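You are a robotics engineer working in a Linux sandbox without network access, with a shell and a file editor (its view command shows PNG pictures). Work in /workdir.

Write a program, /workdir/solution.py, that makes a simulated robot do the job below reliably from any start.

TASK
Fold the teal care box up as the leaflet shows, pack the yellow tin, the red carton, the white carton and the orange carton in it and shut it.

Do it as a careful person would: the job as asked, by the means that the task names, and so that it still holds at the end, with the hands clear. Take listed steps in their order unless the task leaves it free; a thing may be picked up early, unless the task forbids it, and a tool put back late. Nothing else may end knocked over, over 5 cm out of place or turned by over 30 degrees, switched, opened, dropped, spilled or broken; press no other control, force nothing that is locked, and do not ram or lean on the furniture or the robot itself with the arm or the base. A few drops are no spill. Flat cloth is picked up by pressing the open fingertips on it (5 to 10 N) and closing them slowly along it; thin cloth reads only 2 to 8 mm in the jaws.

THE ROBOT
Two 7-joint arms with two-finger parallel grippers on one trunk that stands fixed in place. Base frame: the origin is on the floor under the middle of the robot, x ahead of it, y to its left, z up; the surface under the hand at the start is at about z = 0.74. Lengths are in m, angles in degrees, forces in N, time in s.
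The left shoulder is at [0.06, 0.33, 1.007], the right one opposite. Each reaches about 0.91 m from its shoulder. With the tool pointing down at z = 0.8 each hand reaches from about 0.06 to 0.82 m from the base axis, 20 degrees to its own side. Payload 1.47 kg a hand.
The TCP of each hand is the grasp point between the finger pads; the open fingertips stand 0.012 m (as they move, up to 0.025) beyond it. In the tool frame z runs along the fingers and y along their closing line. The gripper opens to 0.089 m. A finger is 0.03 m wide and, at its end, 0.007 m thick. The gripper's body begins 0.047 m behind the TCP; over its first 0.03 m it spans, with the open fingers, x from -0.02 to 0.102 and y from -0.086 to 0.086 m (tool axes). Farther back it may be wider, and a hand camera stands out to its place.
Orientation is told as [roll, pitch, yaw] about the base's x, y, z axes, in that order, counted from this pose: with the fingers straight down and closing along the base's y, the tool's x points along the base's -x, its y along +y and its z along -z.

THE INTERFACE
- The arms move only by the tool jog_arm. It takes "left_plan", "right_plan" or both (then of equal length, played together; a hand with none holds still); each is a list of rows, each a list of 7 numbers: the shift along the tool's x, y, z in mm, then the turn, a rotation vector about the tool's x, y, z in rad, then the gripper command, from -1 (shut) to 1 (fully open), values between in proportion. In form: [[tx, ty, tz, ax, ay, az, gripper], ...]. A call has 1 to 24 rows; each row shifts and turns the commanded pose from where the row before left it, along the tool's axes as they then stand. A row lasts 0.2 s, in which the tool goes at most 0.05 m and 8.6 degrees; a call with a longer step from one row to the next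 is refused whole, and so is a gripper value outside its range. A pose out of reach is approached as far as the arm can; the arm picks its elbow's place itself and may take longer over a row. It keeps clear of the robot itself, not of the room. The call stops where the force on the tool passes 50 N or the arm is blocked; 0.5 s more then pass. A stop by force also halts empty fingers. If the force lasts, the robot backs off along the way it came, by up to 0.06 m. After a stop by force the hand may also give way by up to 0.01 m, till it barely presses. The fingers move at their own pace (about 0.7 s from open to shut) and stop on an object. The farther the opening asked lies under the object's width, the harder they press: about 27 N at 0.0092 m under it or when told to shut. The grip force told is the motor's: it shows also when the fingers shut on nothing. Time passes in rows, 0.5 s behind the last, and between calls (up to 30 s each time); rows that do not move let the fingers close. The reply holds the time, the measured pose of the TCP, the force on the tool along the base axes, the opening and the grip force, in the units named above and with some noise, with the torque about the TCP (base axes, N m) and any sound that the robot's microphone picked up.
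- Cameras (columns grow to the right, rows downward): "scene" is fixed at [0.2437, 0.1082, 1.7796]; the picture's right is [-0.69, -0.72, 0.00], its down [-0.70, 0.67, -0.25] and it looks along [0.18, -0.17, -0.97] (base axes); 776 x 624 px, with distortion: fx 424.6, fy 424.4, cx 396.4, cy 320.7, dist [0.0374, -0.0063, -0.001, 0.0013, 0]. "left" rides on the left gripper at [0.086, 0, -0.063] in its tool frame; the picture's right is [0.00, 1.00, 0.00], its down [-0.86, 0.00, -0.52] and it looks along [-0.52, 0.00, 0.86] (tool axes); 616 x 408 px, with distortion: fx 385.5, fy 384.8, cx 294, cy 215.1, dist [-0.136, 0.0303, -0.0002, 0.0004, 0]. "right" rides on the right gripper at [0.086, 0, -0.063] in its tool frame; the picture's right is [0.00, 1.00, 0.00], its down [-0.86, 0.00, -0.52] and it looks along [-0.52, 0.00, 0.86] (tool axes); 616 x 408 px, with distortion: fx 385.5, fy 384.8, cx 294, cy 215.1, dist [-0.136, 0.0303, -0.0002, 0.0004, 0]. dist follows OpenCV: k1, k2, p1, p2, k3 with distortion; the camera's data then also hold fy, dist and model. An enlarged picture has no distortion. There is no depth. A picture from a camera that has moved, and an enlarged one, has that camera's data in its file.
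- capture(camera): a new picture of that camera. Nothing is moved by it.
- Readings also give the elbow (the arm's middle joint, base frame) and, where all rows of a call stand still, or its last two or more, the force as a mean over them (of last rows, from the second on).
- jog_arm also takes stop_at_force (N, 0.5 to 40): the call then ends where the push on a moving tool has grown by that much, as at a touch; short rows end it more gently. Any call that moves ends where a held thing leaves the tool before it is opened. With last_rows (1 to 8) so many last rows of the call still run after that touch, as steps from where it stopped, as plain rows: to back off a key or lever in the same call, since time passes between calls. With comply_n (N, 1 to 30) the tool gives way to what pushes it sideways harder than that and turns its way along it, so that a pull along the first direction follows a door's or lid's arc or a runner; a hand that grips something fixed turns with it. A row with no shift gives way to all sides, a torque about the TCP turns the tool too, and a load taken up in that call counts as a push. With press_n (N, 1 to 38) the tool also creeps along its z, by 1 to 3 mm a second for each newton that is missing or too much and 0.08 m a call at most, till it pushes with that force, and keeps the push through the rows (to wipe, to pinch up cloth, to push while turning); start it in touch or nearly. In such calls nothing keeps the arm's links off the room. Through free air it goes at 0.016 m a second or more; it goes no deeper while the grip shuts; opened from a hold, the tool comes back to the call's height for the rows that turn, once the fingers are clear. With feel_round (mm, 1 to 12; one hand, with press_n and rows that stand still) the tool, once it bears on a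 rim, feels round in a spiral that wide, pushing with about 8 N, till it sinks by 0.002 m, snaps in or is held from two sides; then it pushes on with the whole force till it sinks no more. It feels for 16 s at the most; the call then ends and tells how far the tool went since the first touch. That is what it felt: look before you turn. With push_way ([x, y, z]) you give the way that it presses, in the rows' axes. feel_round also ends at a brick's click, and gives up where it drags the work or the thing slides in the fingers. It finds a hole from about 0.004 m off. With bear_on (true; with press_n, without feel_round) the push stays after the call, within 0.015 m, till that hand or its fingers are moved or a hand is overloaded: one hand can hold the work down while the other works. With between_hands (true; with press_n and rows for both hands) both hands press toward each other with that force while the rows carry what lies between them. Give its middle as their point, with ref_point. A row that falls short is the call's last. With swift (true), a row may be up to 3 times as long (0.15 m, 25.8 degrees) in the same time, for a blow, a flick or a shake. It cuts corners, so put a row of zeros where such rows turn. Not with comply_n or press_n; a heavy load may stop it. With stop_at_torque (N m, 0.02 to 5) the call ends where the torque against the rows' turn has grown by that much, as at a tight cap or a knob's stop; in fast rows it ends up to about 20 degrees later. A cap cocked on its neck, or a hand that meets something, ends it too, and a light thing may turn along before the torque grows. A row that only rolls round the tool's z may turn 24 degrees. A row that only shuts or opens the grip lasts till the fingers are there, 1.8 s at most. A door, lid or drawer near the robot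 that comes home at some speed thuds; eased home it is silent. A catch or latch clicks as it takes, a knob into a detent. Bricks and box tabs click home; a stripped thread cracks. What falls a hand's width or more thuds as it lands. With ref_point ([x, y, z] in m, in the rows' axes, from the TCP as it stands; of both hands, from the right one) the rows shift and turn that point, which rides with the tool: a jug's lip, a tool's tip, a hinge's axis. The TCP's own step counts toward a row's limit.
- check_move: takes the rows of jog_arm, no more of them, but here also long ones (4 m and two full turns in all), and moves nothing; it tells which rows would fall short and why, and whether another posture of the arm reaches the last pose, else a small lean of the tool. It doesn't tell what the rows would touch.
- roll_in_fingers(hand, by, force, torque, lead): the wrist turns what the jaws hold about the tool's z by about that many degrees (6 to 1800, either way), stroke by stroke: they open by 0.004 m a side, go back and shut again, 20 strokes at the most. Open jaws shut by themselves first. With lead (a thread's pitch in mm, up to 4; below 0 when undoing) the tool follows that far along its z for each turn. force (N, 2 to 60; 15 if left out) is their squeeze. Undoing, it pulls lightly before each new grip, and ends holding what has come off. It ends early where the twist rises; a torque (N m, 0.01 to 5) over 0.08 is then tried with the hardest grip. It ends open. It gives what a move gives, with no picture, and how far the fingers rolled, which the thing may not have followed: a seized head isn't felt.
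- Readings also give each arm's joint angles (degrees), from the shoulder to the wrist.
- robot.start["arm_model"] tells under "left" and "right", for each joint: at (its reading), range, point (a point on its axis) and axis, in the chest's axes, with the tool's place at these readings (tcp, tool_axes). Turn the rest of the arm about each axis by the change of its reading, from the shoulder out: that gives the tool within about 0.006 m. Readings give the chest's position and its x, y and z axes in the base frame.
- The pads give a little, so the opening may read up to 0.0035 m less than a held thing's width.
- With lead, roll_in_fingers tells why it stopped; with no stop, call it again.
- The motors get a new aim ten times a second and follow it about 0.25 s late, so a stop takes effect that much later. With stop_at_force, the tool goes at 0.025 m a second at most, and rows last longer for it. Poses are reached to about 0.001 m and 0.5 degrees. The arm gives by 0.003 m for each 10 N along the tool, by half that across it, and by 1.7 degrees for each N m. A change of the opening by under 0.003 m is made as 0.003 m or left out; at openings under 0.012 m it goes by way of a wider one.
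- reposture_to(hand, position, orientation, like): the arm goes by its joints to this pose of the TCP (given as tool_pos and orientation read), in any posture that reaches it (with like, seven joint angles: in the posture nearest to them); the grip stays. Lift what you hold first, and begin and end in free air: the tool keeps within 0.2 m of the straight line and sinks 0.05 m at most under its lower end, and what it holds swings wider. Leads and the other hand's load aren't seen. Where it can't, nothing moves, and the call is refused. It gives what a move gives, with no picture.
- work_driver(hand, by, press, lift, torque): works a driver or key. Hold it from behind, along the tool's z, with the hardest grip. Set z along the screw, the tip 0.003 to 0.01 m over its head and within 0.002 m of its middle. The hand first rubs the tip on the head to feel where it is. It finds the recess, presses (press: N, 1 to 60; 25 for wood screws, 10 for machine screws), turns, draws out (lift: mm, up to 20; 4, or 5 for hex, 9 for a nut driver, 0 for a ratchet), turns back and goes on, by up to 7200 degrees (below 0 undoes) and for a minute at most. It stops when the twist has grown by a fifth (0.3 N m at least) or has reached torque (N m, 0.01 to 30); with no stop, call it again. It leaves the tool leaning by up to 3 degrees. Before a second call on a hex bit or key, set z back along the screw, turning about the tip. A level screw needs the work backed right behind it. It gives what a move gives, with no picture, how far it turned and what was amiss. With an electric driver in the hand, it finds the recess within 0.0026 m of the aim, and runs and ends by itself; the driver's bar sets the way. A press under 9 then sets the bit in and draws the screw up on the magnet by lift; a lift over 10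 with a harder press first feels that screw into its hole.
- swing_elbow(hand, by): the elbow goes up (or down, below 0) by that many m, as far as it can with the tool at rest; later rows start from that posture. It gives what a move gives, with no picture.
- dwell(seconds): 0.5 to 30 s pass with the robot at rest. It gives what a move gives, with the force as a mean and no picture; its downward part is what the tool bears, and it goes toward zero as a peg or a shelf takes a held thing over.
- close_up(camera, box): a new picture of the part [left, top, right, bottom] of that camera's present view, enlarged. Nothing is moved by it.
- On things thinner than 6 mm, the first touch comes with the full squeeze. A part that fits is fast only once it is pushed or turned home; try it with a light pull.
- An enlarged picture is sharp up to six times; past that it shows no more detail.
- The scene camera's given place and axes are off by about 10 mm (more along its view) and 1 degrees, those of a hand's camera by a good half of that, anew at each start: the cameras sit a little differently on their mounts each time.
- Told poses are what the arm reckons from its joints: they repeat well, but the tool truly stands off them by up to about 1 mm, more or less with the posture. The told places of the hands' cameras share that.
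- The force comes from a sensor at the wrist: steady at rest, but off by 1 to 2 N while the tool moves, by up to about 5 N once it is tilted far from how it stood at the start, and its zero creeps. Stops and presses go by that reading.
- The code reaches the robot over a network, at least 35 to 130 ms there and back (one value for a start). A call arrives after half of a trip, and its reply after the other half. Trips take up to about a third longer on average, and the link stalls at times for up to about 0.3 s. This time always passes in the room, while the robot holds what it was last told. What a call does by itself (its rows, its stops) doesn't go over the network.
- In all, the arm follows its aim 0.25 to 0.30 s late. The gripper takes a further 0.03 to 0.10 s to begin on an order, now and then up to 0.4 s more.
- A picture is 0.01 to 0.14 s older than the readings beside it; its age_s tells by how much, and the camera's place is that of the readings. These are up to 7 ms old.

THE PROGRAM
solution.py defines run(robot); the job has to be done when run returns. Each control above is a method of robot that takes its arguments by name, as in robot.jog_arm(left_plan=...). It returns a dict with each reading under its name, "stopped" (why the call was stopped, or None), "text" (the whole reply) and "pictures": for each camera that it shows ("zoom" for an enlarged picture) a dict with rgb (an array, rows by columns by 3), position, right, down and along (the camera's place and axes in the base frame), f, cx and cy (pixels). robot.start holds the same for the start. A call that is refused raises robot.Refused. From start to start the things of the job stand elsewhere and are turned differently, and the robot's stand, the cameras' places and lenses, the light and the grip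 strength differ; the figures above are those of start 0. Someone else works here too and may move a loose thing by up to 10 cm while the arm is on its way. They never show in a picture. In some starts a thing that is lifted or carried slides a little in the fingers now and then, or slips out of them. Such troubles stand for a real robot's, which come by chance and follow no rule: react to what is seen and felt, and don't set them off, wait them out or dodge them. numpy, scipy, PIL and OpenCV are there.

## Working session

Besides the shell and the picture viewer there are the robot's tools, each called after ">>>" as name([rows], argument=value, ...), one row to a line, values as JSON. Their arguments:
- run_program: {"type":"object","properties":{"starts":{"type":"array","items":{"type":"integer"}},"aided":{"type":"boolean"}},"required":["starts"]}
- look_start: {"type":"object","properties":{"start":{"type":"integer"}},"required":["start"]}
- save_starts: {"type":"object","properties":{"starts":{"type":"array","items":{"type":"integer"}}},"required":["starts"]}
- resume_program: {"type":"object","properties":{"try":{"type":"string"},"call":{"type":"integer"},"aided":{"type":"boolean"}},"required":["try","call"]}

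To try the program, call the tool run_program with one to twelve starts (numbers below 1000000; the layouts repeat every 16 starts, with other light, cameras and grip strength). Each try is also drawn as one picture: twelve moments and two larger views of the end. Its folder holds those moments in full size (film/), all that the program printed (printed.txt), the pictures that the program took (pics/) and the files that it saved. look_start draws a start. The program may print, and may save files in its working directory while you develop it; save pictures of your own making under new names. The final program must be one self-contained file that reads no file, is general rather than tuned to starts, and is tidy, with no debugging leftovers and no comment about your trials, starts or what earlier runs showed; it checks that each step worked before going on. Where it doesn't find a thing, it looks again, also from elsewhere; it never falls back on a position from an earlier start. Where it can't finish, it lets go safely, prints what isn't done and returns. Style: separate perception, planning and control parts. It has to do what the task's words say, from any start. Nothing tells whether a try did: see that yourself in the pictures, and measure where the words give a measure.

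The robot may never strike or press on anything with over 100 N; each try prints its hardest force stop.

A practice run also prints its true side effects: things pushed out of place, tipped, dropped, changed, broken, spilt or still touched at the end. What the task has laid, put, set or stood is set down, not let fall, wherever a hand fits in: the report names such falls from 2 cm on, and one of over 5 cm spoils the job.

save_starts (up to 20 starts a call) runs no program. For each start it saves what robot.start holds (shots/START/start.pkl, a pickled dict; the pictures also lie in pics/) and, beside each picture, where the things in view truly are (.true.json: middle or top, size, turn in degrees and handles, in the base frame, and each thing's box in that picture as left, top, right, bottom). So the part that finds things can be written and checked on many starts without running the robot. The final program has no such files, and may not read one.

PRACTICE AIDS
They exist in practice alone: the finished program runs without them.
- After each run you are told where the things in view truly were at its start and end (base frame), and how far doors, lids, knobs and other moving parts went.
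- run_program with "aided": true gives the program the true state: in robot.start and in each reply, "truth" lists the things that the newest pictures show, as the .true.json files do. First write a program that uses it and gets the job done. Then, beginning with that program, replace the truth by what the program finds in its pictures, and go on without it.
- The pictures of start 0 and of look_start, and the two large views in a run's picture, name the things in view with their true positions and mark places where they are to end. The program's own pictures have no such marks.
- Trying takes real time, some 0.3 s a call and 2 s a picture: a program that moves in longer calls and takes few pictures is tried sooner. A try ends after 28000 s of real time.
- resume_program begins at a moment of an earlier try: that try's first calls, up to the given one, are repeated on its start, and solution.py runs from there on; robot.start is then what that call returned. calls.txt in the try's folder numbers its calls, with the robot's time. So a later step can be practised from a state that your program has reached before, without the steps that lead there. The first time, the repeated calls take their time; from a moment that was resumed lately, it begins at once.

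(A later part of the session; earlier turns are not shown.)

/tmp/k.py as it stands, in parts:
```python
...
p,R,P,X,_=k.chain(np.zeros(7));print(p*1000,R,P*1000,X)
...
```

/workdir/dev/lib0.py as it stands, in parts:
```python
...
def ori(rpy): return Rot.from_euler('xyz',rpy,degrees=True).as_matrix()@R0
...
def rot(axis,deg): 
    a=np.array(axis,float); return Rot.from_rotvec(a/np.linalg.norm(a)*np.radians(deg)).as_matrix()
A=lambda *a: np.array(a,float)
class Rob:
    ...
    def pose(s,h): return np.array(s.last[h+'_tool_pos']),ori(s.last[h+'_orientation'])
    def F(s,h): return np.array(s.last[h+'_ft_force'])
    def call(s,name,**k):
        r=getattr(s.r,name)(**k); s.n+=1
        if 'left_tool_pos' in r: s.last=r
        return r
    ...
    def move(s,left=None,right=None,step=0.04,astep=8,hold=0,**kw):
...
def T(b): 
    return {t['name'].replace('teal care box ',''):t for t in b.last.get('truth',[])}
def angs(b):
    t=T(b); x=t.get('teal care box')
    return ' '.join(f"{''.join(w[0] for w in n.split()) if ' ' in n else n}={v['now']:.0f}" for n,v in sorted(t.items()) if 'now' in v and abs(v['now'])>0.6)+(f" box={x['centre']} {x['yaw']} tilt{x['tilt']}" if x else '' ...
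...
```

>>> resume_program(try="006_start3", call=13, aided=true)

```text
start 3: the program ran to its end; ended at 86 s after 29 calls; force stops 0; side effects: care box is still touched; picture: runs/007_start3/film.png
truly, at the start (base frame, m): teal care box middle [0.612, -0.19, 0.741], turned 3.0 degrees; yellow tin middle [0.72, 0.224, 0.75], turned 55.0 degrees; teal care box inside top [0.612, -0.188, 0.743], turned 3.0 degrees; red carton middle [0.524, 0.265, 0.75], turned 102.0 degrees; white carton middle [0.505, -0.397, 0.749], turned 117.0 degrees; orange carton middle [0.712, -0.453, 0.75], turned 111.0 degrees; teal care box left front ear middle [0.49, -0.304, 0.741], turned to -0.0 degrees (shut 90.0, open 0.0); teal care box inner wall middle [0.62, -0.354, 0.741], turned to -0.0 degrees (shut 90.0, open 0.0); teal care box wall top middle [0.619, -0.326, 0.741], turned to -0.0 degrees (shut 90.0, open 0.0); teal care box front wall middle [0.617, -0.297, 0.741], turned to -0.0 degrees (shut 90.0, open 0.0); teal care box left lid wing middle [0.485, 0.017, 0.741], turned to 0.0 degrees (shut 90.0, open 0.0); teal care box lid flap middle [0.597, 0.116, 0.741], turned to 0.0 degrees (shut 90.0, open 0.0); teal care box left side middle [0.485, -0.196, 0.741], turned to 0.0 degrees (shut 90.0, open 0.0); teal care box lid middle [0.602, 0.019, 0.741], turned to 0.0 degrees (shut 90.0, open 0.0); teal care box left back ear middle [0.48, -0.09, 0.741], turned to 0.0 degrees (shut 90.0, open 0.0); teal care box right front ear middle [0.744, -0.291, 0.741], turned to -0.0 degrees (shut 90.0, open 0.0)
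truly, at the end (base frame, m): teal care box middle [0.614, -0.193, 0.741], turned 2.0 degrees; yellow tin middle [0.72, 0.224, 0.75], turned 55.0 degrees; teal care box inside top [0.614, -0.191, 0.743], turned 2.0 degrees; red carton middle [0.524, 0.265, 0.75], turned 102.0 degrees; white carton middle [0.505, -0.397, 0.749], turned 117.0 degrees; orange carton middle [0.712, -0.453, 0.75], turned 111.0 degrees; teal care box back wall middle [0.61, -0.086, 0.741], turned to 0.1 degrees (shut 90.0, open 0.0); teal care box right side middle [0.741, -0.188, 0.742], turned to 0.0 degrees (shut 90.0, open 0.0); teal care box right front ear middle [0.745, -0.295, 0.742], turned to -0.0 degrees (shut 90.0, open 0.0); teal care box left back ear middle [0.483, -0.091, 0.742], turned to 0.1 degrees (shut 90.0, open 0.0); teal care box front wall middle [0.618, -0.3, 0.742], turned to -0.0 degrees (shut 90.0, open 0.0); teal care box right back ear middle [0.737, -0.081, 0.742], turned to 0.1 degrees (shut 90.0, open 0.0); teal care box lid middle [0.606, 0.016, 0.742], turned to -0.1 degrees (shut 90.0, open 0.0); teal care box left side middle [0.487, -0.198, 0.742], turned to 0.1 degrees (shut 90.0, open 0.0); teal care box wall top middle [0.619, -0.329, 0.742], turned to -0.0 degrees (shut 90.0, open 0.0); teal care box left lid wing middle [0.489, 0.015, 0.742], turned to -0.0 degrees (shut 90.0, open 0.0)
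truly, parts that move: teal care box left front ear turns from 90 (shut) to 0 (open) degrees: -0 at the start, -0 to -0 on the way, -0 at the end; teal care box inner wall turns from 90 (shut) to 0 (open) degrees: -0 at the start, -0 to -0 on the way, -0 at the end; teal care box wall top turns from 90 (shut) to 0 (open) degrees: -0 at the start, -0 to -0 on the way, -0 at the end; teal care box front wall turns from 90 (shut) to 0 (open) degrees: -0 at the start, -0 to -0 on the way, -0 at the end; teal care box left lid wing turns from 90 (shut) to 0 (open) degrees: 0 at the start, 0 to 0 on the way, -0 at the end; teal care box lid flap turns from 90 (shut) to 0 (open) degrees: 0 at the start, 0 to 0 on the way, 0 at the end; teal care box left side turns from 90 (shut) to 0 (open) degrees: 0 at the start, 0 to 0.1 on the way, 0.1 at the end; teal care box lid turns from 90 (shut) to 0 (open) degrees: 0 at the start, -0.1 to 0 on the way, -0.1 at the end
 [0.614, -0.192, 0.741] 2.0 t0
3 [150.9 -19.4   4.1] [ 5.7  0.  -0.7] [-2.9  1.2 14.1] rs=4 [0.614, -0.193, 0.741] 2.0 t0
6 [150.6 -19.6   6.3] [ 4.  -0.3 -0.9] [-3.   1.1 14.1] rs=6 [0.614, -0.193, 0.741] 2.0 t0
10 [149.8 -19.8   8.9] [ 4.3 -0.3 -1.2] [-3.   1.1 14.3] rs=9 [0.613, -0.193, 0.741] 2.0 t0
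20 [136.2 -17.9  16.6] [0.2 0.  0.2] [-2.5  0.8 14.1]  [0.613, -0.193, 0.741] 2.0 t0
30 [119.  -18.1  21.9] [ 0.  -0.1  0. ] [-2.6  0.9 13.9]  [0.614, -0.193, 0.741] 2.0 t0
40 [ 99.  -18.8  23. ] [ 0.1 -0.1  0.1] [-3.3  1.1 15.1]  [0.614, -0.193, 0.741] 2.0 t0
50 [ 76.9 -18.4  22.1] [ 0.  -0.1  0.1] [-3.1  1.3 15.2]  [0.614, -0.193, 0.741] 2.0 t0
60 [ 54.5 -17.9  16.7] [0.2 0.1 0.2] [-3.  1. 15.]  [0.614, -0.193, 0.741] 2.0 t0
rel60 [164.2 -21.    8.6] [-0.1 -0.1  0.2] [-3.3  1.  15.3]  [0.614, -0.193, 0.741] 2.0 t0
dwell [164.2 -21.2   8.6] [0.  0.  0.1] [-2.8  1.  15. ]  [0.614, -0.193, 0.741] 2.0 t0
150 [149.2 -20.6   8.8] [-0.1 -0.1  0.1] [-3.   0.8 15. ]  [0.614, -0.193, 0.741] 2.0 t0
140 [139.7 -20.4  14.6] [0.  0.1 0.1] [-2.7  1.  15. ]  [0.614, -0.193, 0.741] 2.0 t0
130 [129.5 -20.6  20.9] [0.  0.1 0.1] [-2.8  1.  14.9]  [0.614, -0.193, 0.741] 2.0 t0
120 [119.6 -20.6  26.5] [ 0.  -0.1 -0.1] [-2.5  0.9 15. ]  [0.614, -0.193, 0.741] 2.0 t0
112 [111.8 -20.7  26.9] [0.2 0.1 0. ] [-2.8  0.9 14.9]  [0.614, -0.193, 0.741] 2.0 t0
106 [106.1 -20.4  26.6] [ 0.1 -0.2  0. ] [-2.5  0.8 15.1]  [0.614, -0.193, 0.741] 2.0 t0
103 [102.4 -20.9  27.1] [ 0.2 -0.1 -0.1] [-2.6  0.9 14.8]  [0.614, -0.193, 0.741] 2.0 t0
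rel90 [134.4 -21.2  25.8] [ 0.  -0.1 -0.2] [-2.3  0.4 14.7]  [0.614, -0.193, 0.741] 2.0 t0
103 [103.2 -21.1  26.3] [0.1 0.  0. ] [-2.4  0.8 14.9]  [0.614, -0.193, 0.741] 2.0 t0
98 [ 97.6 -20.8  26.5] [ 0.2 -0.1 -0.1] [-2.4  0.5 15. ]  [0.614, -0.193, 0.741] 2.0 t0
93 [ 92.7 -20.3  26.9] [ 0.1 -0.3  0.2] [-2.2  0.6 15. ]  [0.614, -0.193, 0.741] 2.0 t0
88 [ 88.2 -20.9  26.9] [ 0.1 -0.1  0. ] [-2.2  0.8 14.9]  [0.614, -0.193, 0.741] 2.0 t0
rel [134.3 -20.9  26.3] [ 0.1 -0.2  0.2] [-2.5  0.7 15. ]  [0.614, -0.193, 0.741] 2.0 t0
88 [ 87.2 -20.8  26.1] [ 0.1 -0.1  0. ] [-1.8  0.4 14.8]  [0.614, -0.193, 0.741] 2.0 t0
80 [ 79.2 -20.7  26.3] [0.2 0.  0.1] [-2.1  0.6 15. ]  [0.614, -0.193, 0.741] 2.0 t0
70 [ 69.5 -20.9  26.5] [ 0.2 -0.1  0.1] [-2.   0.4 14.7]  [0.614, -0.193, 0.741] 2.0 t0
rel [134.1 -20.6  26.6] [ 0.  -0.1  0.1] [-2.2  0.5 15. ]  [0.614, -0.193, 0.741] 2.0 t0
dwell [134.2 -20.5  27.1] [-0.1  0.   0.1] [-1.8  0.4 14.7]  [0.614, -0.193, 0.741] 2.0 t0
```

```bash
cd /workdir; head -c 1500 $(ls -d runs/* | tail -1)/printed.txt | cut -c1-260; ls $(ls -d runs/* | tail -1)/pics | head -20 | tr '\n' ' '
```

```text
start [152.  -18.6   1.3] [ 0.5 -0.3  0.3] [-2.9  1.4 14.1] rs=1 [0.614, -0.192, 0.741] 3.0 t0
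press [151.5 -19.3   2.1] [ 5.7  0.  -0.4] [-3.1  1.4 14.3] rs=2 [0.614, -0.192, 0.741] 2.0 t0
3 [150.9 -19.4   4.1] [ 5.7  0.  -0.7] [-2.9  1.2 14.1] rs=4 [0.614, -0.193, 0.741] 2.0 t0
6 [150.6 -19.6   6.3] [ 4.  -0.3 -0.9] [-3.   1.1 14.1] rs=6 [0.614, -0.193, 0.741] 2.0 t0
10 [149.8 -19.8   8.9] [ 4.3 -0.3 -1.2] [-3.   1.1 14.3] rs=9 [0.613, -0.193, 0.741] 2.0 t0
20 [136.2 -17.9  16.6] [0.2 0.  0.2] [-2.5  0.8 14.1]  [0.613, -0.193, 0.741] 2.0 t0
30 [119.  -18.1  21.9] [ 0.  -0.1  0. ] [-2.6  0.9 13.9]  [0.614, -0.193, 0.741] 2.0 t0
40 [ 99.  -18.8  23. ] [ 0.1 -0.1  0.1] [-3.3  1.1 15.1]  [0.614, -0.193, 0.741] 2.0 t0
50 [ 76.9 -18.4  22.1] [ 0.  -0.1  0.1] [-3.1  1.3 15.2]  [0.614, -0.193, 0.741] 2.0 t0
60 [ 54.5 -17.9  16.7] [0.2 0.1 0.2] [-3.  1. 15.]  [0.614, -0.193, 0.741] 2.0 t0
rel60 [164.2 -21.    8.6] [-0.1 -0.1  0.2] [-3.3  1.  15.3]  [0.614, -0.193, 0.741] 2.0 t0
dwell [164.2 -21.2   8.6] [0.  0.  0.1] [-2.8  1.  15. ]  [0.614, -0.193, 0.741] 2.0 t0
150 [149.2 -20.6   8.8] [-0.1 -0.1  0.1] [-3.   0.8 15. ]  [0.614, -0.193, 0.741] 2.0 t0
140 [139.7 -20.4  14.6] [0.  0.1 0.1] [-2.7  1.  15. ]  [0.614, -0.193, 0.741] 2.0 t0
130 [129.5 -20.6  20.9] [0.  0.1 0.1] [-2.8  1.  14.9]  [0.614, -0.193, 0.741] 2.0 t0
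120 [119.6 -20.6  26.5] [ 0.  -0.1 -0.1] [-2.5  0.9 15. ]  [0.614, -0.193, 0.741] 2.0 t0
112 [111.8 -20.7  26.9] [0.2 0.1 0. ] [-2.8  0.9 14.9]  [0.614, -0.193, 0.74ls: cannot access 'runs/007_start3/pics': No such file or directory
```

```bash
cd /workdir; cat > dev/e4.py <<'E'
def run(robot):
    np.set_printoptions(precision=1,suppress=True)
    b=Rob(robot); b.g['left']=-1
    C=A(0.614,-0.192,0.740); Rb=rot([0,0,1],2.8)
    W=lambda x,y,z: C+Rb@A(x,y,z)/1000
    RR=Rb@rot([0,1,0],6)@ori([0,0,90])
    sg=np.sign(RR[:,1]@Rb[:,0]); off=RR@A(0,sg*0.04435,0.0123)
    pr=lambda x,z: W(x,-20,z)-off
    loc=lambda: Rb.T@(b.pose('right')[0]+b.pose('right')[1]@A(0,sg*0.04435,0.0123)-C)*1000
    rep=lambda tag: print(tag,loc(),b.F('right'),b.F('left'),angs(b).replace('box=','').replace('tilt','t').replace('0.','.'))
    b.move(left=[(None,None)],hold=4,press_n=32,push_way=list(b.pose('left')[1].T@A(0,0,-1)),bear_on=True)
    rep('start')
    pw=list(RR.T@Rb@A(-1,0,0))
    b.move(right=[(None,None)],hold=4,press_n=13,push_way=pw); rep('press')
    t0=0
    for th in(6,12,18,24,32,40,50):
        t=np.radians(th); b.cmd['right']=(b.pose('right')[0],RR)
        d=Rb@A(np.cos(t)-np.cos(t0),0,(np.sin(t)-np.sin(t0)))*0.051; t0=t
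        b.move(right=[(b.cmd['right'][0]+d,RR)],step=0.002,hold=1,press_n=13,push_way=pw); rep(th)
        if b.F('right')[0]<1: break
    b.cmd['right']=(b.pose('right')[0],RR)
    b.move(right=[(pr(165,loc()[2]),RR),(pr(165,5),RR)]); rep('rel')
    if T(b)['right side']['now']<5: return
    for x in(150,140,130,120,112,106,103):
        b.move(right=[(pr(x,min(28,5+(150-x)*.7)),RR)],step=0.005); rep(x)
    b.move(right=[(pr(145,28),RR)],step=0.02); rep('rel90')
    for x in(103,95,88):
        b.move(right=[(pr(x,28),RR)],step=0.01); rep(x)
    b.move(right=[(pr(145,28),RR)],step=0.02); rep('rel')
    for x in(88,78,68):
        b.move(right=[(pr(x,28),RR)],step=0.01); rep(x)
    b.move(right=[(pr(145,28),RR)],step=0.02); rep('rel')
    b.call('dwell',seconds=5); rep('dwell')
E
cat dev/lib0.py dev/kin.py dev/e4.py > solution.py
```

```text
(no output)
```

>>> resume_program(try="006_start3", call=13, aided=true)

```text
start 3: the program ran to its end; ended at 63 s after 26 calls; force stops 0; side effects: care box is still touched; picture: runs/008_start3/film.png
truly, at the start (base frame, m): teal care box middle [0.612, -0.19, 0.741], turned 3.0 degrees; yellow tin middle [0.72, 0.224, 0.75], turned 55.0 degrees; teal care box inside top [0.612, -0.188, 0.743], turned 3.0 degrees; red carton middle [0.524, 0.265, 0.75], turned 102.0 degrees; white carton middle [0.505, -0.397, 0.749], turned 117.0 degrees; orange carton middle [0.712, -0.453, 0.75], turned 111.0 degrees; teal care box left front ear middle [0.49, -0.304, 0.741], turned to -0.0 degrees (shut 90.0, open 0.0); teal care box inner wall middle [0.62, -0.354, 0.741], turned to -0.0 degrees (shut 90.0, open 0.0); teal care box wall top middle [0.619, -0.326, 0.741], turned to -0.0 degrees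 (shut 90.0, open 0.0); teal care box front wall middle [0.617, -0.297, 0.741], turned to -0.0 degrees (shut 90.0, open 0.0); teal care box left lid wing middle [0.485, 0.017, 0.741], turned to 0.0 degrees (shut 90.0, open 0.0); teal care box lid flap middle [0.597, 0.116, 0.741], turned to 0.0 degrees (shut 90.0, open 0.0); teal care box left side middle [0.485, -0.196, 0.741], turned to 0.0 degrees (shut 90.0, open 0.0); teal care box lid middle [0.602, 0.019, 0.741], turned to 0.0 degrees (shut 90.0, open 0.0); teal care box left back ear middle [0.48, -0.09, 0.741], turned to 0.0 degrees (shut 90.0, open 0.0); teal care box right front ear middle [0.744, -0.291, 0.741], turned to -0.0 degrees (shut 90.0, open 0.0)
truly, at the end (base frame, m): teal care box middle [0.615, -0.196, 0.741], turned 1.0 degrees; yellow tin middle [0.72, 0.224, 0.75], turned 55.0 degrees; teal care box inside top [0.615, -0.194, 0.743], turned 1.0 degrees; red carton middle [0.524, 0.265, 0.75], turned 102.0 degrees; white carton middle [0.505, -0.397, 0.749], turned 117.0 degrees; orange carton middle [0.712, -0.453, 0.75], turned 111.0 degrees; teal care box right side middle [0.726, -0.193, 0.765], turned to 68.4 degrees (shut 90.0, open 0.0); teal care box back wall middle [0.612, -0.088, 0.742], turned to 0.3 degrees (shut 90.0, open 0.0); teal care box right front ear middle [0.729, -0.3, 0.765], turned to -1.1 degrees (shut 90.0, open 0.0); teal care box left back ear middle [0.485, -0.092, 0.742], turned to 0.2 degrees (shut 90.0, open 0.0); teal care box right back ear middle [0.724, -0.086, 0.765], turned to -1.1 degrees (shut 90.0, open 0.0); teal care box lid middle [0.61, 0.014, 0.742], turned to -0.3 degrees (shut 90.0, open 0.0); teal care box left side middle [0.488, -0.199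, 0.742], turned to 0.1 degrees (shut 90.0, open 0.0); teal care box front wall middle [0.618, -0.303, 0.742], turned to -0.0 degrees (shut 90.0, open 0.0); teal care box wall top middle [0.618, -0.332, 0.742], turned to -0.0 degrees (shut 90.0, open 0.0); teal care box left lid wing middle [0.493, 0.014, 0.742], turned to -0.0 degrees (shut 90.0, open 0.0)
truly, parts that move: teal care box left front ear turns from 90 (shut) to 0 (open) degrees: -0 at the start, -0 to -0 on the way, -0 at the end; teal care box inner wall turns from 90 (shut) to 0 (open) degrees: -0 at the start, -0 to -0 on the way, -0 at the end; teal care box wall top turns from 90 (shut) to 0 (open) degrees: -0 at the start, -0 to -0 on the way, -0 at the end; teal care box front wall turns from 90 (shut) to 0 (open) degrees: -0 at the start, -0 to -0 on the way, -0 at the end; teal care box left lid wing turns from 90 (shut) to 0 (open) degrees: 0 at the start, 0 to 0 on the way, -0 at the end; teal care box lid flap turns from 90 (shut) to 0 (open) degrees: 0 at the start, 0 to 0 on the way, 0 at the end; teal care box left side turns from 90 (shut) to 0 (open) degrees: 0 at the start, 0 to 0.1 on the way, 0.1 at the end; teal care box lid turns from 90 (shut) to 0 (open) degrees: 0 at the start, -0.3 to 0 on the way, -0.3 at the end
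52.4 -19.3   1.2] [ 3.  -0.7 -0.5] [-10.8   8.2  31.8] rs=1 [.615, -.193, .741] 3.0 t0
press [151.3 -21.1   4.9] [11.2 -0.8 -0.1] [-9.9  7.  31.5] rs=5 [.614, -.194, .741] 2.0 t0
6 [150.2 -21.7   9.5] [12.1 -1.9 -0.7] [-9.8  6.7 31.3] rs=10 [.614, -.194, .741] 2.0 t0
12 [148.5 -22.2  14.4] [12.  -1.6 -0.6] [-9.8  6.7 31.3] rs=16 [.614, -.194, .741] 2.0 t0
18 [146.4 -22.4  20.1] [10.4 -2.1 -0.1] [-9.8  6.3 31.3] rs=23 [.614, -.194, .741] 2.0 t0
24 [143.3 -22.1  26.8] [ 9.4 -1.7  1. ] [-9.5  5.8 31. ] rs=30 [.614, -.194, .741] 2.0 t0
32 [138.2 -21.9  33.3] [ 8.9 -1.9  2. ] [-9.4  5.9 30.9] rs=39 [.614, -.194, .741] 2.0 t0
40 [125.7 -18.3  33.6] [ 0.  -0.1  0. ] [-8.8  5.3 30.5] rs=17 [.614, -.194, .741] 2.0 t0
rel [164.4 -20.    4.8] [ 0.1 -0.1 -0.3] [-8.5  5.1 30.5] rs=17 [.614, -.195, .741] 2.0 t0
150 [150.  -20.9   4. ] [0.1 0.  0. ] [-8.6  4.9 31.4] rs=17 [.615, -.195, .741] 2.0 t0
140 [144.3 -20.8  15.6] [6.7 0.7 1.6] [-8.3  4.7 31.2] rs=31 [.615, -.195, .741] 2.0 t0
SHORT {'right': array([ 0., -0.,  0.])} ['time: 42.1', "right joints allow a turn about the tool's z of: [90.0, -290.0]"]
130 [136.8 -20.8  25.7] [9.7 0.4 3.7] [-8.2  4.5 31.1] rs=45 [.615, -.195, .741] 2.0 t0
120 [123.9 -20.8  29.6] [ 5.4 -0.2  2.2] [-8.1  4.3 31. ] rs=63 [.615, -.195, .741] 2.0 t0
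112 [114.1 -20.4  30.3] [4.  0.5 1.2] [-8.2  4.6 31.3] rs=74 [.615, -.195, .741] 2.0 t0
106 [108.4 -20.3  30.1] [3.5 0.3 1.5] [-7.6  4.1 30.7] rs=81 [.615, -.195, .741] 2.0 t0
103 [105.7 -20.   30. ] [ 5.2 -0.1  0.7] [-8.3  4.6 31.1] rs=84 [.615, -.195, .741] 2.0 t0
rel90 [144.2 -20.2  27.4] [-0.1  0.3  0.2] [-7.7  4.2 30.7] rs=41 [.615, -.195, .741] 2.0 t0
103 [104.6 -20.2  29.2] [4.8 0.6 0.5] [-6.8  3.6 30.2] rs=86 [.615, -.195, .741] 2.0 t0
95 [ 97.  -19.8  29.4] [ 5.   0.8 -0.6] [-7.3  3.8 30.4] rs=101 [.615, -.195, .741] 2.0 t0
88 [ 89.6 -20.1  28.9] [ 5.   0.8 -0.2] [-7.2  3.6 30.4] rs=114 [.615, -.195, .741] 2.0 t0
rel [145.4 -20.5  27.7] [0.2 0.  0.4] [-7.4  3.9 30.7] rs=56 [.615, -.195, .741] 2.0 t0
88 [ 89.5 -20.5  28.5] [ 4.9  0.6 -0.4] [-6.9  3.6 31.5] rs=115 [.615, -.195, .741] 2.0 t0
78 [ 79.4 -20.6  28.9] [ 3.9 -0.2  0.9] [-7.1  3.4 31.5] rs=129 [.615, -.195, .741] 1.0 t0
68 [ 71.1 -20.2  31.1] [6.  0.4 1.9] [-7.   3.5 31.4] rbe=-2 rfe=-2 rs=136 [.615, -.195, .741] 1.0 t0
rel [145.5 -20.3  28. ] [ 0.2  0.  -0.1] [-6.9  3.5 31.4] rbe=-1 rfe=-1 rs=68 [.615, -.195, .741] 1.0 t0
dwell [144.9 -20.4  27.4] [ 0.  -0.1  0. ] [-6.2  3.1 30.9] rbe=-1 rfe=-1 rs=68 [.615, -.196, .741] 1.0 t0
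```

```bash
cd /workdir; head -c 900 $(ls -d runs/* | tail -1)/printed.txt | cut -c1-260
```

```text
start [152.4 -19.3   1.2] [ 3.  -0.7 -0.5] [-10.8   8.2  31.8] rs=1 [.615, -.193, .741] 3.0 t0
press [151.3 -21.1   4.9] [11.2 -0.8 -0.1] [-9.9  7.  31.5] rs=5 [.614, -.194, .741] 2.0 t0
6 [150.2 -21.7   9.5] [12.1 -1.9 -0.7] [-9.8  6.7 31.3] rs=10 [.614, -.194, .741] 2.0 t0
12 [148.5 -22.2  14.4] [12.  -1.6 -0.6] [-9.8  6.7 31.3] rs=16 [.614, -.194, .741] 2.0 t0
18 [146.4 -22.4  20.1] [10.4 -2.1 -0.1] [-9.8  6.3 31.3] rs=23 [.614, -.194, .741] 2.0 t0
24 [143.3 -22.1  26.8] [ 9.4 -1.7  1. ] [-9.5  5.8 31. ] rs=30 [.614, -.194, .741] 2.0 t0
32 [138.2 -21.9  33.3] [ 8.9 -1.9  2. ] [-9.4  5.9 30.9] rs=39 [.614, -.194, .741] 2.0 t0
40 [125.7 -18.3  33.6] [ 0.  -0.1  0. ] [-8.8  5.3 30.5] rs=17 [.614, -.194, .741] 2.0 t0
rel [164.4 -20.    4.8] [ 0.1 -0.1 -0.3] [-8.5  5.1 30.5] rs=17 [.614, -.195, .741] 2.0 t0
150 [150.  -20.9   4. ] [0.1 0.  0. ] [-8.6  4.9 31.4] rs=17 [.615, -.195, .741] 2.
```

```bash
cd /workdir; cat > dev/e4.py <<'E'
def run(robot):
    np.set_printoptions(precision=1,suppress=True)
    b=Rob(robot); b.g['left']=-1
    C=A(0.615,-0.196,0.740); Rb=rot([0,0,1],1.2)
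    W=lambda x,y,z: C+Rb@A(x,y,z)/1000
    RR=Rb@rot([0,1,0],6)@ori([0,0,90])
    sg=np.sign(RR[:,1]@Rb[:,0]); off=RR@A(0,sg*0.04435,0.0123)
    pr=lambda x,z: W(x,-10,z)-off
    loc=lambda: Rb.T@(b.pose('right')[0]+b.pose('right')[1]@A(0,sg*0.04435,0.0123)-C)*1000
    def rep(tag): print(tag,loc(),b.F('right'),angs(b).replace('box=','').replace('tilt','t').replace('0.','.'),[l for l in b.last['text'].split('\n') if 'sound' in l or 'heard' in l])
    for x,z in((80,30),(70,28),(66,24),(63,19)):
        b.move(right=[(pr(x,z),RR)],step=0.01); rep(x)
    b.move(right=[(pr(100,35),RR),(pr(135,35),RR)],step=0.02); rep('rel')
    for x,z in((70,28),(63,19),(61,14),(60,10),(60,7)):
        b.move(right=[(pr(x,z),RR)],step=0.01); rep(x)
        if b.F('right')[2]>30: break
    b.move(right=[(pr(70,28),RR),(pr(100,35),RR),(pr(135,35),RR)],step=0.02); rep('rel')
    b.call('dwell',seconds=3); rep('dwell')
E
cat dev/lib0.py dev/kin.py dev/e4.py > solution.py; tail -3 runs/008*/calls.txt
```

```text
37 55.6 s jog_arm
38 57.0 s jog_arm
39 62.6 s dwell
```

>>> resume_program(try="008_start3", call=38, aided=true)

```text
start 3: the program ran to its end; ended at 74 s after 12 calls; force stops 0; side effects: care box is still touched; picture: runs/009_start3/film.png
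truly, at the start (base frame, m): teal care box middle [0.612, -0.19, 0.741], turned 3.0 degrees; yellow tin middle [0.72, 0.224, 0.75], turned 55.0 degrees; teal care box inside top [0.612, -0.188, 0.743], turned 3.0 degrees; red carton middle [0.524, 0.265, 0.75], turned 102.0 degrees; white carton middle [0.505, -0.397, 0.749], turned 117.0 degrees; orange carton middle [0.712, -0.453, 0.75], turned 111.0 degrees; teal care box left front ear middle [0.49, -0.304, 0.741], turned to -0.0 degrees (shut 90.0, open 0.0); teal care box inner wall middle [0.62, -0.354, 0.741], turned to -0.0 degrees (shut 90.0, open 0.0); teal care box wall top middle [0.619, -0.326, 0.741], turned to -0.0 degrees (shut 90.0, open 0.0); teal care box front wall middle [0.617, -0.297, 0.741], turned to -0.0 degrees (shut 90.0, open 0.0); teal care box left lid wing middle [0.485, 0.017, 0.741], turned to 0.0 degrees (shut 90.0, open 0.0); teal care box lid flap middle [0.597, 0.116, 0.741], turned to 0.0 degrees (shut 90.0, open 0.0); teal care box left side middle [0.485, -0.196, 0.741], turned to 0.0 degrees (shut 90.0, open 0.0); teal care box lid middle [0.602, 0.019, 0.741], turned to 0.0 degrees (shut 90.0, open 0.0); teal care box left back ear middle [0.48, -0.09, 0.741], turned to 0.0 degrees (shut 90.0, open 0.0); teal care box right front ear middle [0.744, -0.291, 0.741], turned to -0.0 degrees (shut 90.0, open 0.0)
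truly, at the end (base frame, m): teal care box middle [0.615, -0.196, 0.741], turned 1.0 degrees; yellow tin middle [0.72, 0.224, 0.75], turned 55.0 degrees; teal care box inside top [0.615, -0.194, 0.743], turned 1.0 degrees; red carton middle [0.524, 0.265, 0.75], turned 102.0 degrees; white carton middle [0.505, -0.397, 0.749], turned 117.0 degrees; orange carton middle [0.712, -0.453, 0.75], turned 111.0 degrees; teal care box right side middle [0.719, -0.193, 0.767], turned to 84.5 degrees (shut 90.0, open 0.0); teal care box back wall middle [0.612, -0.089, 0.742], turned to 0.3 degrees (shut 90.0, open 0.0); teal care box right front ear middle [0.729, -0.3, 0.766], turned to -15.2 degrees (shut 90.0, open 0.0); teal care box right back ear middle [0.724, -0.087, 0.766], turned to -15.2 degrees (shut 90.0, open 0.0); teal care box left back ear middle [0.486, -0.092, 0.742], turned to 0.2 degrees (shut 90.0, open 0.0); teal care box lid middle [0.61, 0.013, 0.742], turned to -0.3 degrees (shut 90.0, open 0.0); teal care box left side middle [0.488, -0.199, 0.742], turned to 0.1 degrees (shut 90.0, open 0.0); teal care box front wall middle [0.618, -0.303, 0.742], turned to -0.0 degrees (shut 90.0, open 0.0); teal care box wall top middle [0.618, -0.332, 0.742], turned to -0.0 degrees (shut 90.0, open 0.0); teal care box left lid wing middle [0.493, 0.014, 0.742], turned to -0.0 degrees (shut 90.0, open 0.0)
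truly, parts that move: teal care box left front ear turns from 90 (shut) to 0 (open) degrees: -0 at the start, -0 to -0 on the way, -0 at the end; teal care box inner wall turns from 90 (shut) to 0 (open) degrees: -0 at the start, -0 to -0 on the way, -0 at the end; teal care box wall top turns from 90 (shut) to 0 (open) degrees: -0 at the start, -0 to -0 on the way, -0 at the end; teal care box front wall turns from 90 (shut) to 0 (open) degrees: -0 at the start, -0 to -0 on the way, -0 at the end; teal care box left lid wing turns from 90 (shut) to 0 (open) degrees: 0 at the start, 0 to 0 on the way, -0 at the end; teal care box lid flap turns from 90 (shut) to 0 (open) degrees: 0 at the start, 0 to 0 on the way, 0 at the end; teal care box left side turns from 90 (shut) to 0 (open) degrees: 0 at the start, 0 to 0.1 on the way, 0.1 at the end; teal care box lid turns from 90 (shut) to 0 (open) degrees: 0 at the start, -0.3 to 0 on the way, -0.3 at the end
80 [ 80.2 -10.   30.2] [ 3.4 -0.3  0.3] rbe=-1 rfe=-1 rs=127 [.615, -.196, .741] 1.0 t0 []
70 [71.8 -9.7 30.6] [5.1 0.1 1.6] rbe=-2 rfe=-2 rs=135 [.615, -.196, .741] 1.0 t0 []
66 [70.1 -9.8 28.9] [8.5 0.4 3.2] rbe=-6 rfe=-6 rs=138 [.615, -.196, .741] 1.0 t0 []
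SHORT {'right': array([ 0., -0.,  0.])} ['time: 61.7', "right joints allow a turn about the tool's z of: [100.0, -300.0]"]
63 [ 68.4 -10.   27.1] [ 7.8 -0.7  7.2] rbe=-13 rfe=-13 rs=142 [.615, -.196, .741] 1.0 t0 []
rel [134.1  -9.8  33.8] [-0.1  0.   0.3] rbe=-2 rfe=-2 rs=77 [.615, -.196, .741] 1.0 t0 []
70 [ 72.2 -10.   29.7] [5.3 0.  1.6] rbe=-3 rfe=-3 rs=136 [.615, -.196, .741] 1.0 t0 []
SHORT {'right': array([ 0., -0.,  0.])} ['time: 66.5', "right joints allow a turn about the tool's z of: [100.0, -300.0]"]
63 [ 69.3 -10.1  26.8] [ 9.2 -1.   6.2] rbe=-12 rfe=-12 rs=141 [.615, -.196, .741] 1.0 t0 []
SHORT {'right': array([ 0., -0.,  0.])} ['time: 67.3', "right joints allow a turn about the tool's z of: [100.0, -300.0]"]
61 [ 68.1 -10.2  25.1] [ 5.6 -1.5 11.8] rbe=-19 rfe=-19 rs=144 [.615, -.196, .741] 1.0 t0 []
SHORT {'right': array([ 0., -0.,  0.])} ['time: 68.1', "right joints allow a turn about the tool's z of: [100.0, -300.0]"]
60 [ 68.2 -10.2  23.2] [ 6.5 -1.4 12.9] rbe=-27 rfe=-27 rs=146 [.615, -.196, .741] 1.0 t0 []
SHORT {'right': array([ 0., -0.,  0.])} ['time: 69.0', "right joints allow a turn about the tool's z of: [100.0, -300.0]"]
60 [ 68.3 -10.2  21.2] [ 7.5 -1.3 13.7] rbe=-33 rfe=-34 rs=149 [.615, -.196, .741] 1.0 t0 []
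rel [134.4  -9.5  34.2] [ 0.4 -0.2  0.4] rbe=-15 rfe=-15 rs=84 [.615, -.196, .741] 1.0 t0 []
dwell [134.   -9.2  33.6] [ 0.1 -0.2  0. ] rbe=-15 rfe=-15 rs=84 [.615, -.196, .741] 1.0 t0 []
```

```bash
cd /workdir
cat > dev/ortho.py <<'E'
import pickle,numpy as np,cv2
def proj(c,P):
    d=P-c['position'];z=d@c['along'];x=d@c['right']/z;y=d@c['down']/z
    if 'dist' in c:
        k1,k2,p1,p2,k3=c['dist'];r=x*x+y*y;f=1+k1*r+k2*r*r+k3*r**3
        x,y=x*f+2*p1*x*y+p2*(r+2*x*x),y*f+p1*(r+2*y*y)+2*p2*x*y
    return c['cx']+c['f']*x,c['cy']+c.get('fy',c['f'])*y
if __name__=='__main__':
    T=[]
    for i in range(16):
        c=pickle.load(open(f'shots/{i}/start.pkl','rb'))['pictures']['scene']
        s=0.0033;X,Y=np.meshgrid(1.15-np.arange(300)*s,0.75-np.arange(455)*s,indexing='ij')
        u,v=proj(c,np.dstack([X,Y,0*X+.74]))
        o=cv2.remap(c['rgb'],u.astype('f4'),v.astype('f4'),cv2.INTER_LINEAR)
        for x in(0.3,0.5,0.7,0.9): cv2.line(o,(0,int((1.15-x)/s)),(455,int((1.15-x)/s)),(255,255,0),1)
        cv2.line(o,(227,0),(227,300),(255,255,0),1);cv2.putText(o,str(i),(5,25),0,0.8,(255,0,0),2)
        T.append(o)
    cv2.imwrite('/tmp/a.png',np.vstack([np.hstack(T[k*4:k*4+4]) for k in range(4)])[...,::-1])
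E
python3 dev/ortho.py
```

```text
(no output)
```

View /tmp/a.png

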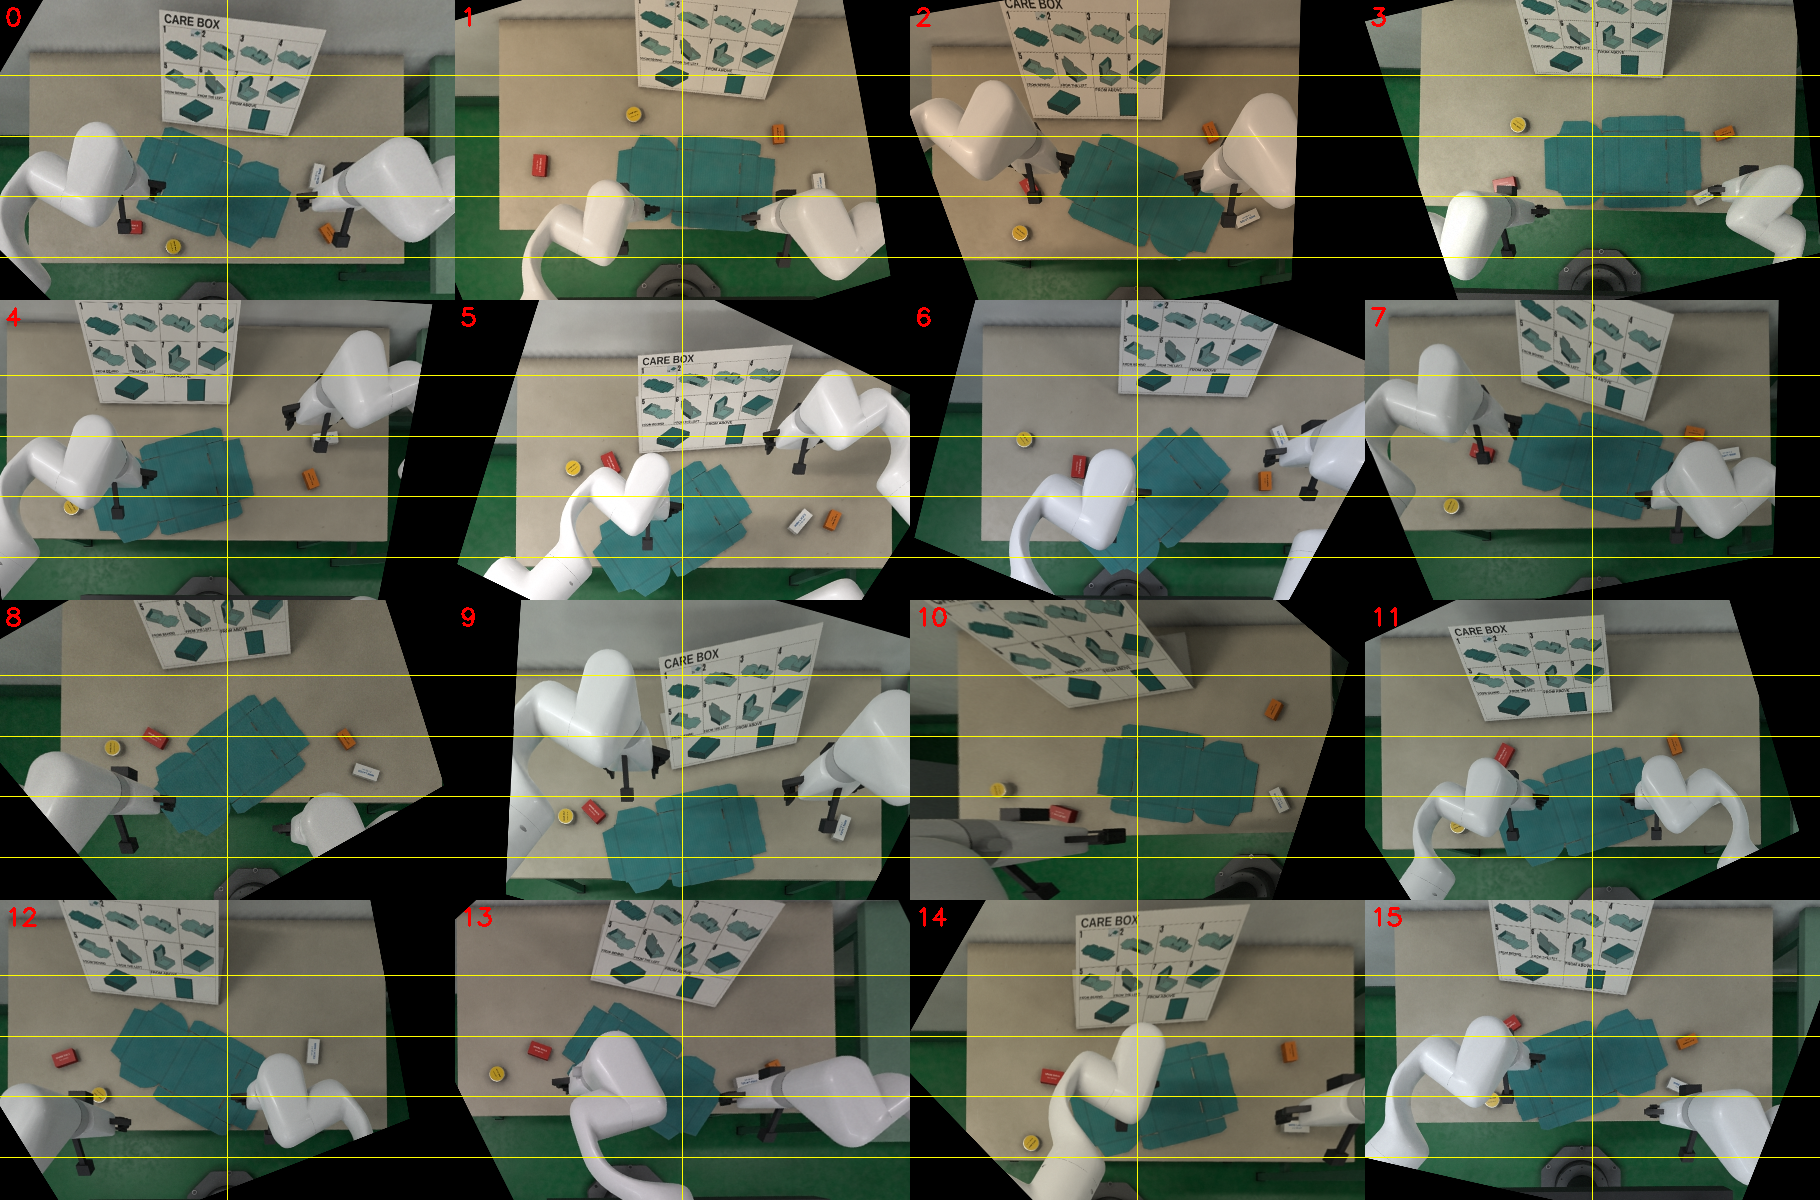

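```bash
cd /workdir; cat > dev/outline.py <<'E'
import json,numpy as np,cv2,sys
sys.path.insert(0,'dev');from ortho import proj
P=np.load('dev/true_poses.npy')[3];c_,s_=np.cos(P[2]),np.sin(P[2])
s=0.25;X,Y=np.meshgrid(np.arange(170,-170,-s),np.arange(345,-210,-s),indexing='ij')
out=np.zeros(X.shape+(3,),'u1')
for n in('005','006'):
    c=json.load(open(f'runs/002_start3/pics/{n}_zoom.json'));c={k:np.array(v) for k,v in c.items()}
    im=cv2.imread(f'runs/002_start3/pics/{n}_zoom.png')
    u,v=proj(c,np.dstack([P[0]+(c_*X-s_*Y)/1e3,P[1]+(s_*X+c_*Y)/1e3,0*X+.743]))
    o=cv2.remap(im,u.astype('f4'),v.astype('f4'),cv2.INTER_CUBIC);m=(u>2)&(v>2)&(u<773)&(v<625);out[m]=o[m]
f=cv2.GaussianBlur(out.astype('f4'),(0,0),1.5);t=(f[...,1]-f[...,2])/(f[...,1]+f[...,2]+1);tb=(f[...,0]-f[...,2])/(f[...,0]+f[...,2]+1)
m=((t>0.17)&(tb>0.13)).astype('u1')
cs,_=cv2.findContours(m,cv2.RETR_CCOMP,cv2.CHAIN_APPROX_NONE)
for c in sorted(cs,key=cv2.contourArea)[::-1][:3]:
    a=cv2.approxPolyDP(c,3.2,True)[:,0]
    print([(round(170-p[1]*s,1),round(345-p[0]*s,1)) for p in a.tolist()])
E
python3 dev/outline.py
```

```text
[(94.0, 344.2), (-66.0, 345.0), (-77.0, 308.2), (-78.5, 306.5), (-83.5, 305.2), (-84.0, 299.2), (-125.5, 283.2), (-127.5, 208.2), (-119.0, 190.0), (-110.0, 176.0), (-101.5, 167.0), (-95.0, 162.5), (-88.0, 160.8), (-87.2, 158.2), (-87.8, 155.5), (-90.5, 155.0), (-92.0, 104.5), (-94.2, 101.2), (-96.0, 102.5), (-95.0, 158.0), (-129.2, 158.8), (-128.0, 150.0), (-135.8, 148.2), (-139.8, 139.8), (-140.5, 104.5), (-142.5, 102.0), (-144.8, 23.0), (-146.2, -52.5), (-144.5, -54.8), (-145.2, -92.5), (-136.0, -111.8), (-102.2, -112.8), (-101.0, -103.5), (-100.0, -56.0), (-99.0, -54.8), (-97.5, -55.5), (-96.8, -59.5), (-98.0, -64.0), (-99.0, -107.8), (-95.0, -109.5), (-93.5, -159.8), (-92.5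, -162.5), (-73.5, -163.0), (-68.8, -166.2), (-39.8, -167.0), (-36.5, -164.2), (35.0, -165.8), (38.2, -166.0), (41.5, -169.0), (70.8, -169.8), (74.2, -167.0), (94.2, -167.5), (95.5, -164.5), (99.5, -115.5), (100.2, -114.0), (103.8, -113.2), (104.8, -61.2), (105.8, -60.2), (107.2, -61.0), (105.8, -107.5), (106.5, -118.2), (140.8, -119.0), (151.2, -100.0), (152.0, -64.8), (154.2, -59.8), (158.5, 83.5), (158.5, 94.5), (156.8, 96.0), (158.0, 132.0), (148.8, 151.8), (114.0, 152.8), (111.8, 97.0), (110.0, 96.2), (108.2, 99.5), (109.8, 149.2), (106.2, 150.8), (106.0, 153.5), (107.2, 156.0), (115.0, 157.8), (122.0, 162.2), (130.8, 171.0), (140.5, 185.0), (149.2, 201.5), (151.5, 276.8), (110.5, 295.0), (110.2, 300.8), (104.2, 303.5)]
[(-149.5, 143.5), (-151.0, 140.0), (-149.8, 137.5), (-152.0, 137.0), (-152.8, 139.2), (-151.5, 141.2), (-153.2, 140.5), (-153.5, 141.8), (-154.8, 141.8), (-155.2, 138.5), (-157.0, 138.2), (-156.2, 137.0), (-157.2, 136.2), (-159.2, 138.2), (-157.2, 140.8), (-159.5, 140.5), (-159.2, 138.2), (-160.8, 136.8), (-158.0, 135.8), (-157.2, 133.8), (-159.8, 132.2), (-160.5, 134.8), (-161.8, 134.2), (-160.2, 132.8), (-162.5, 132.5), (-162.5, 135.2), (-165.0, 136.2), (-169.8, 133.2), (-169.8, 12.8), (-161.8, -32.0), (-150.2, 118.8), (-150.5, 129.8), (-149.5, 130.5), (-148.8, 138.5)]
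[(-33.2, -51.2), (-34.0, -55.0), (-69.8, -53.5), (-69.8, -50.8), (-67.8, -49.2), (-38.0, -50.0)]
```

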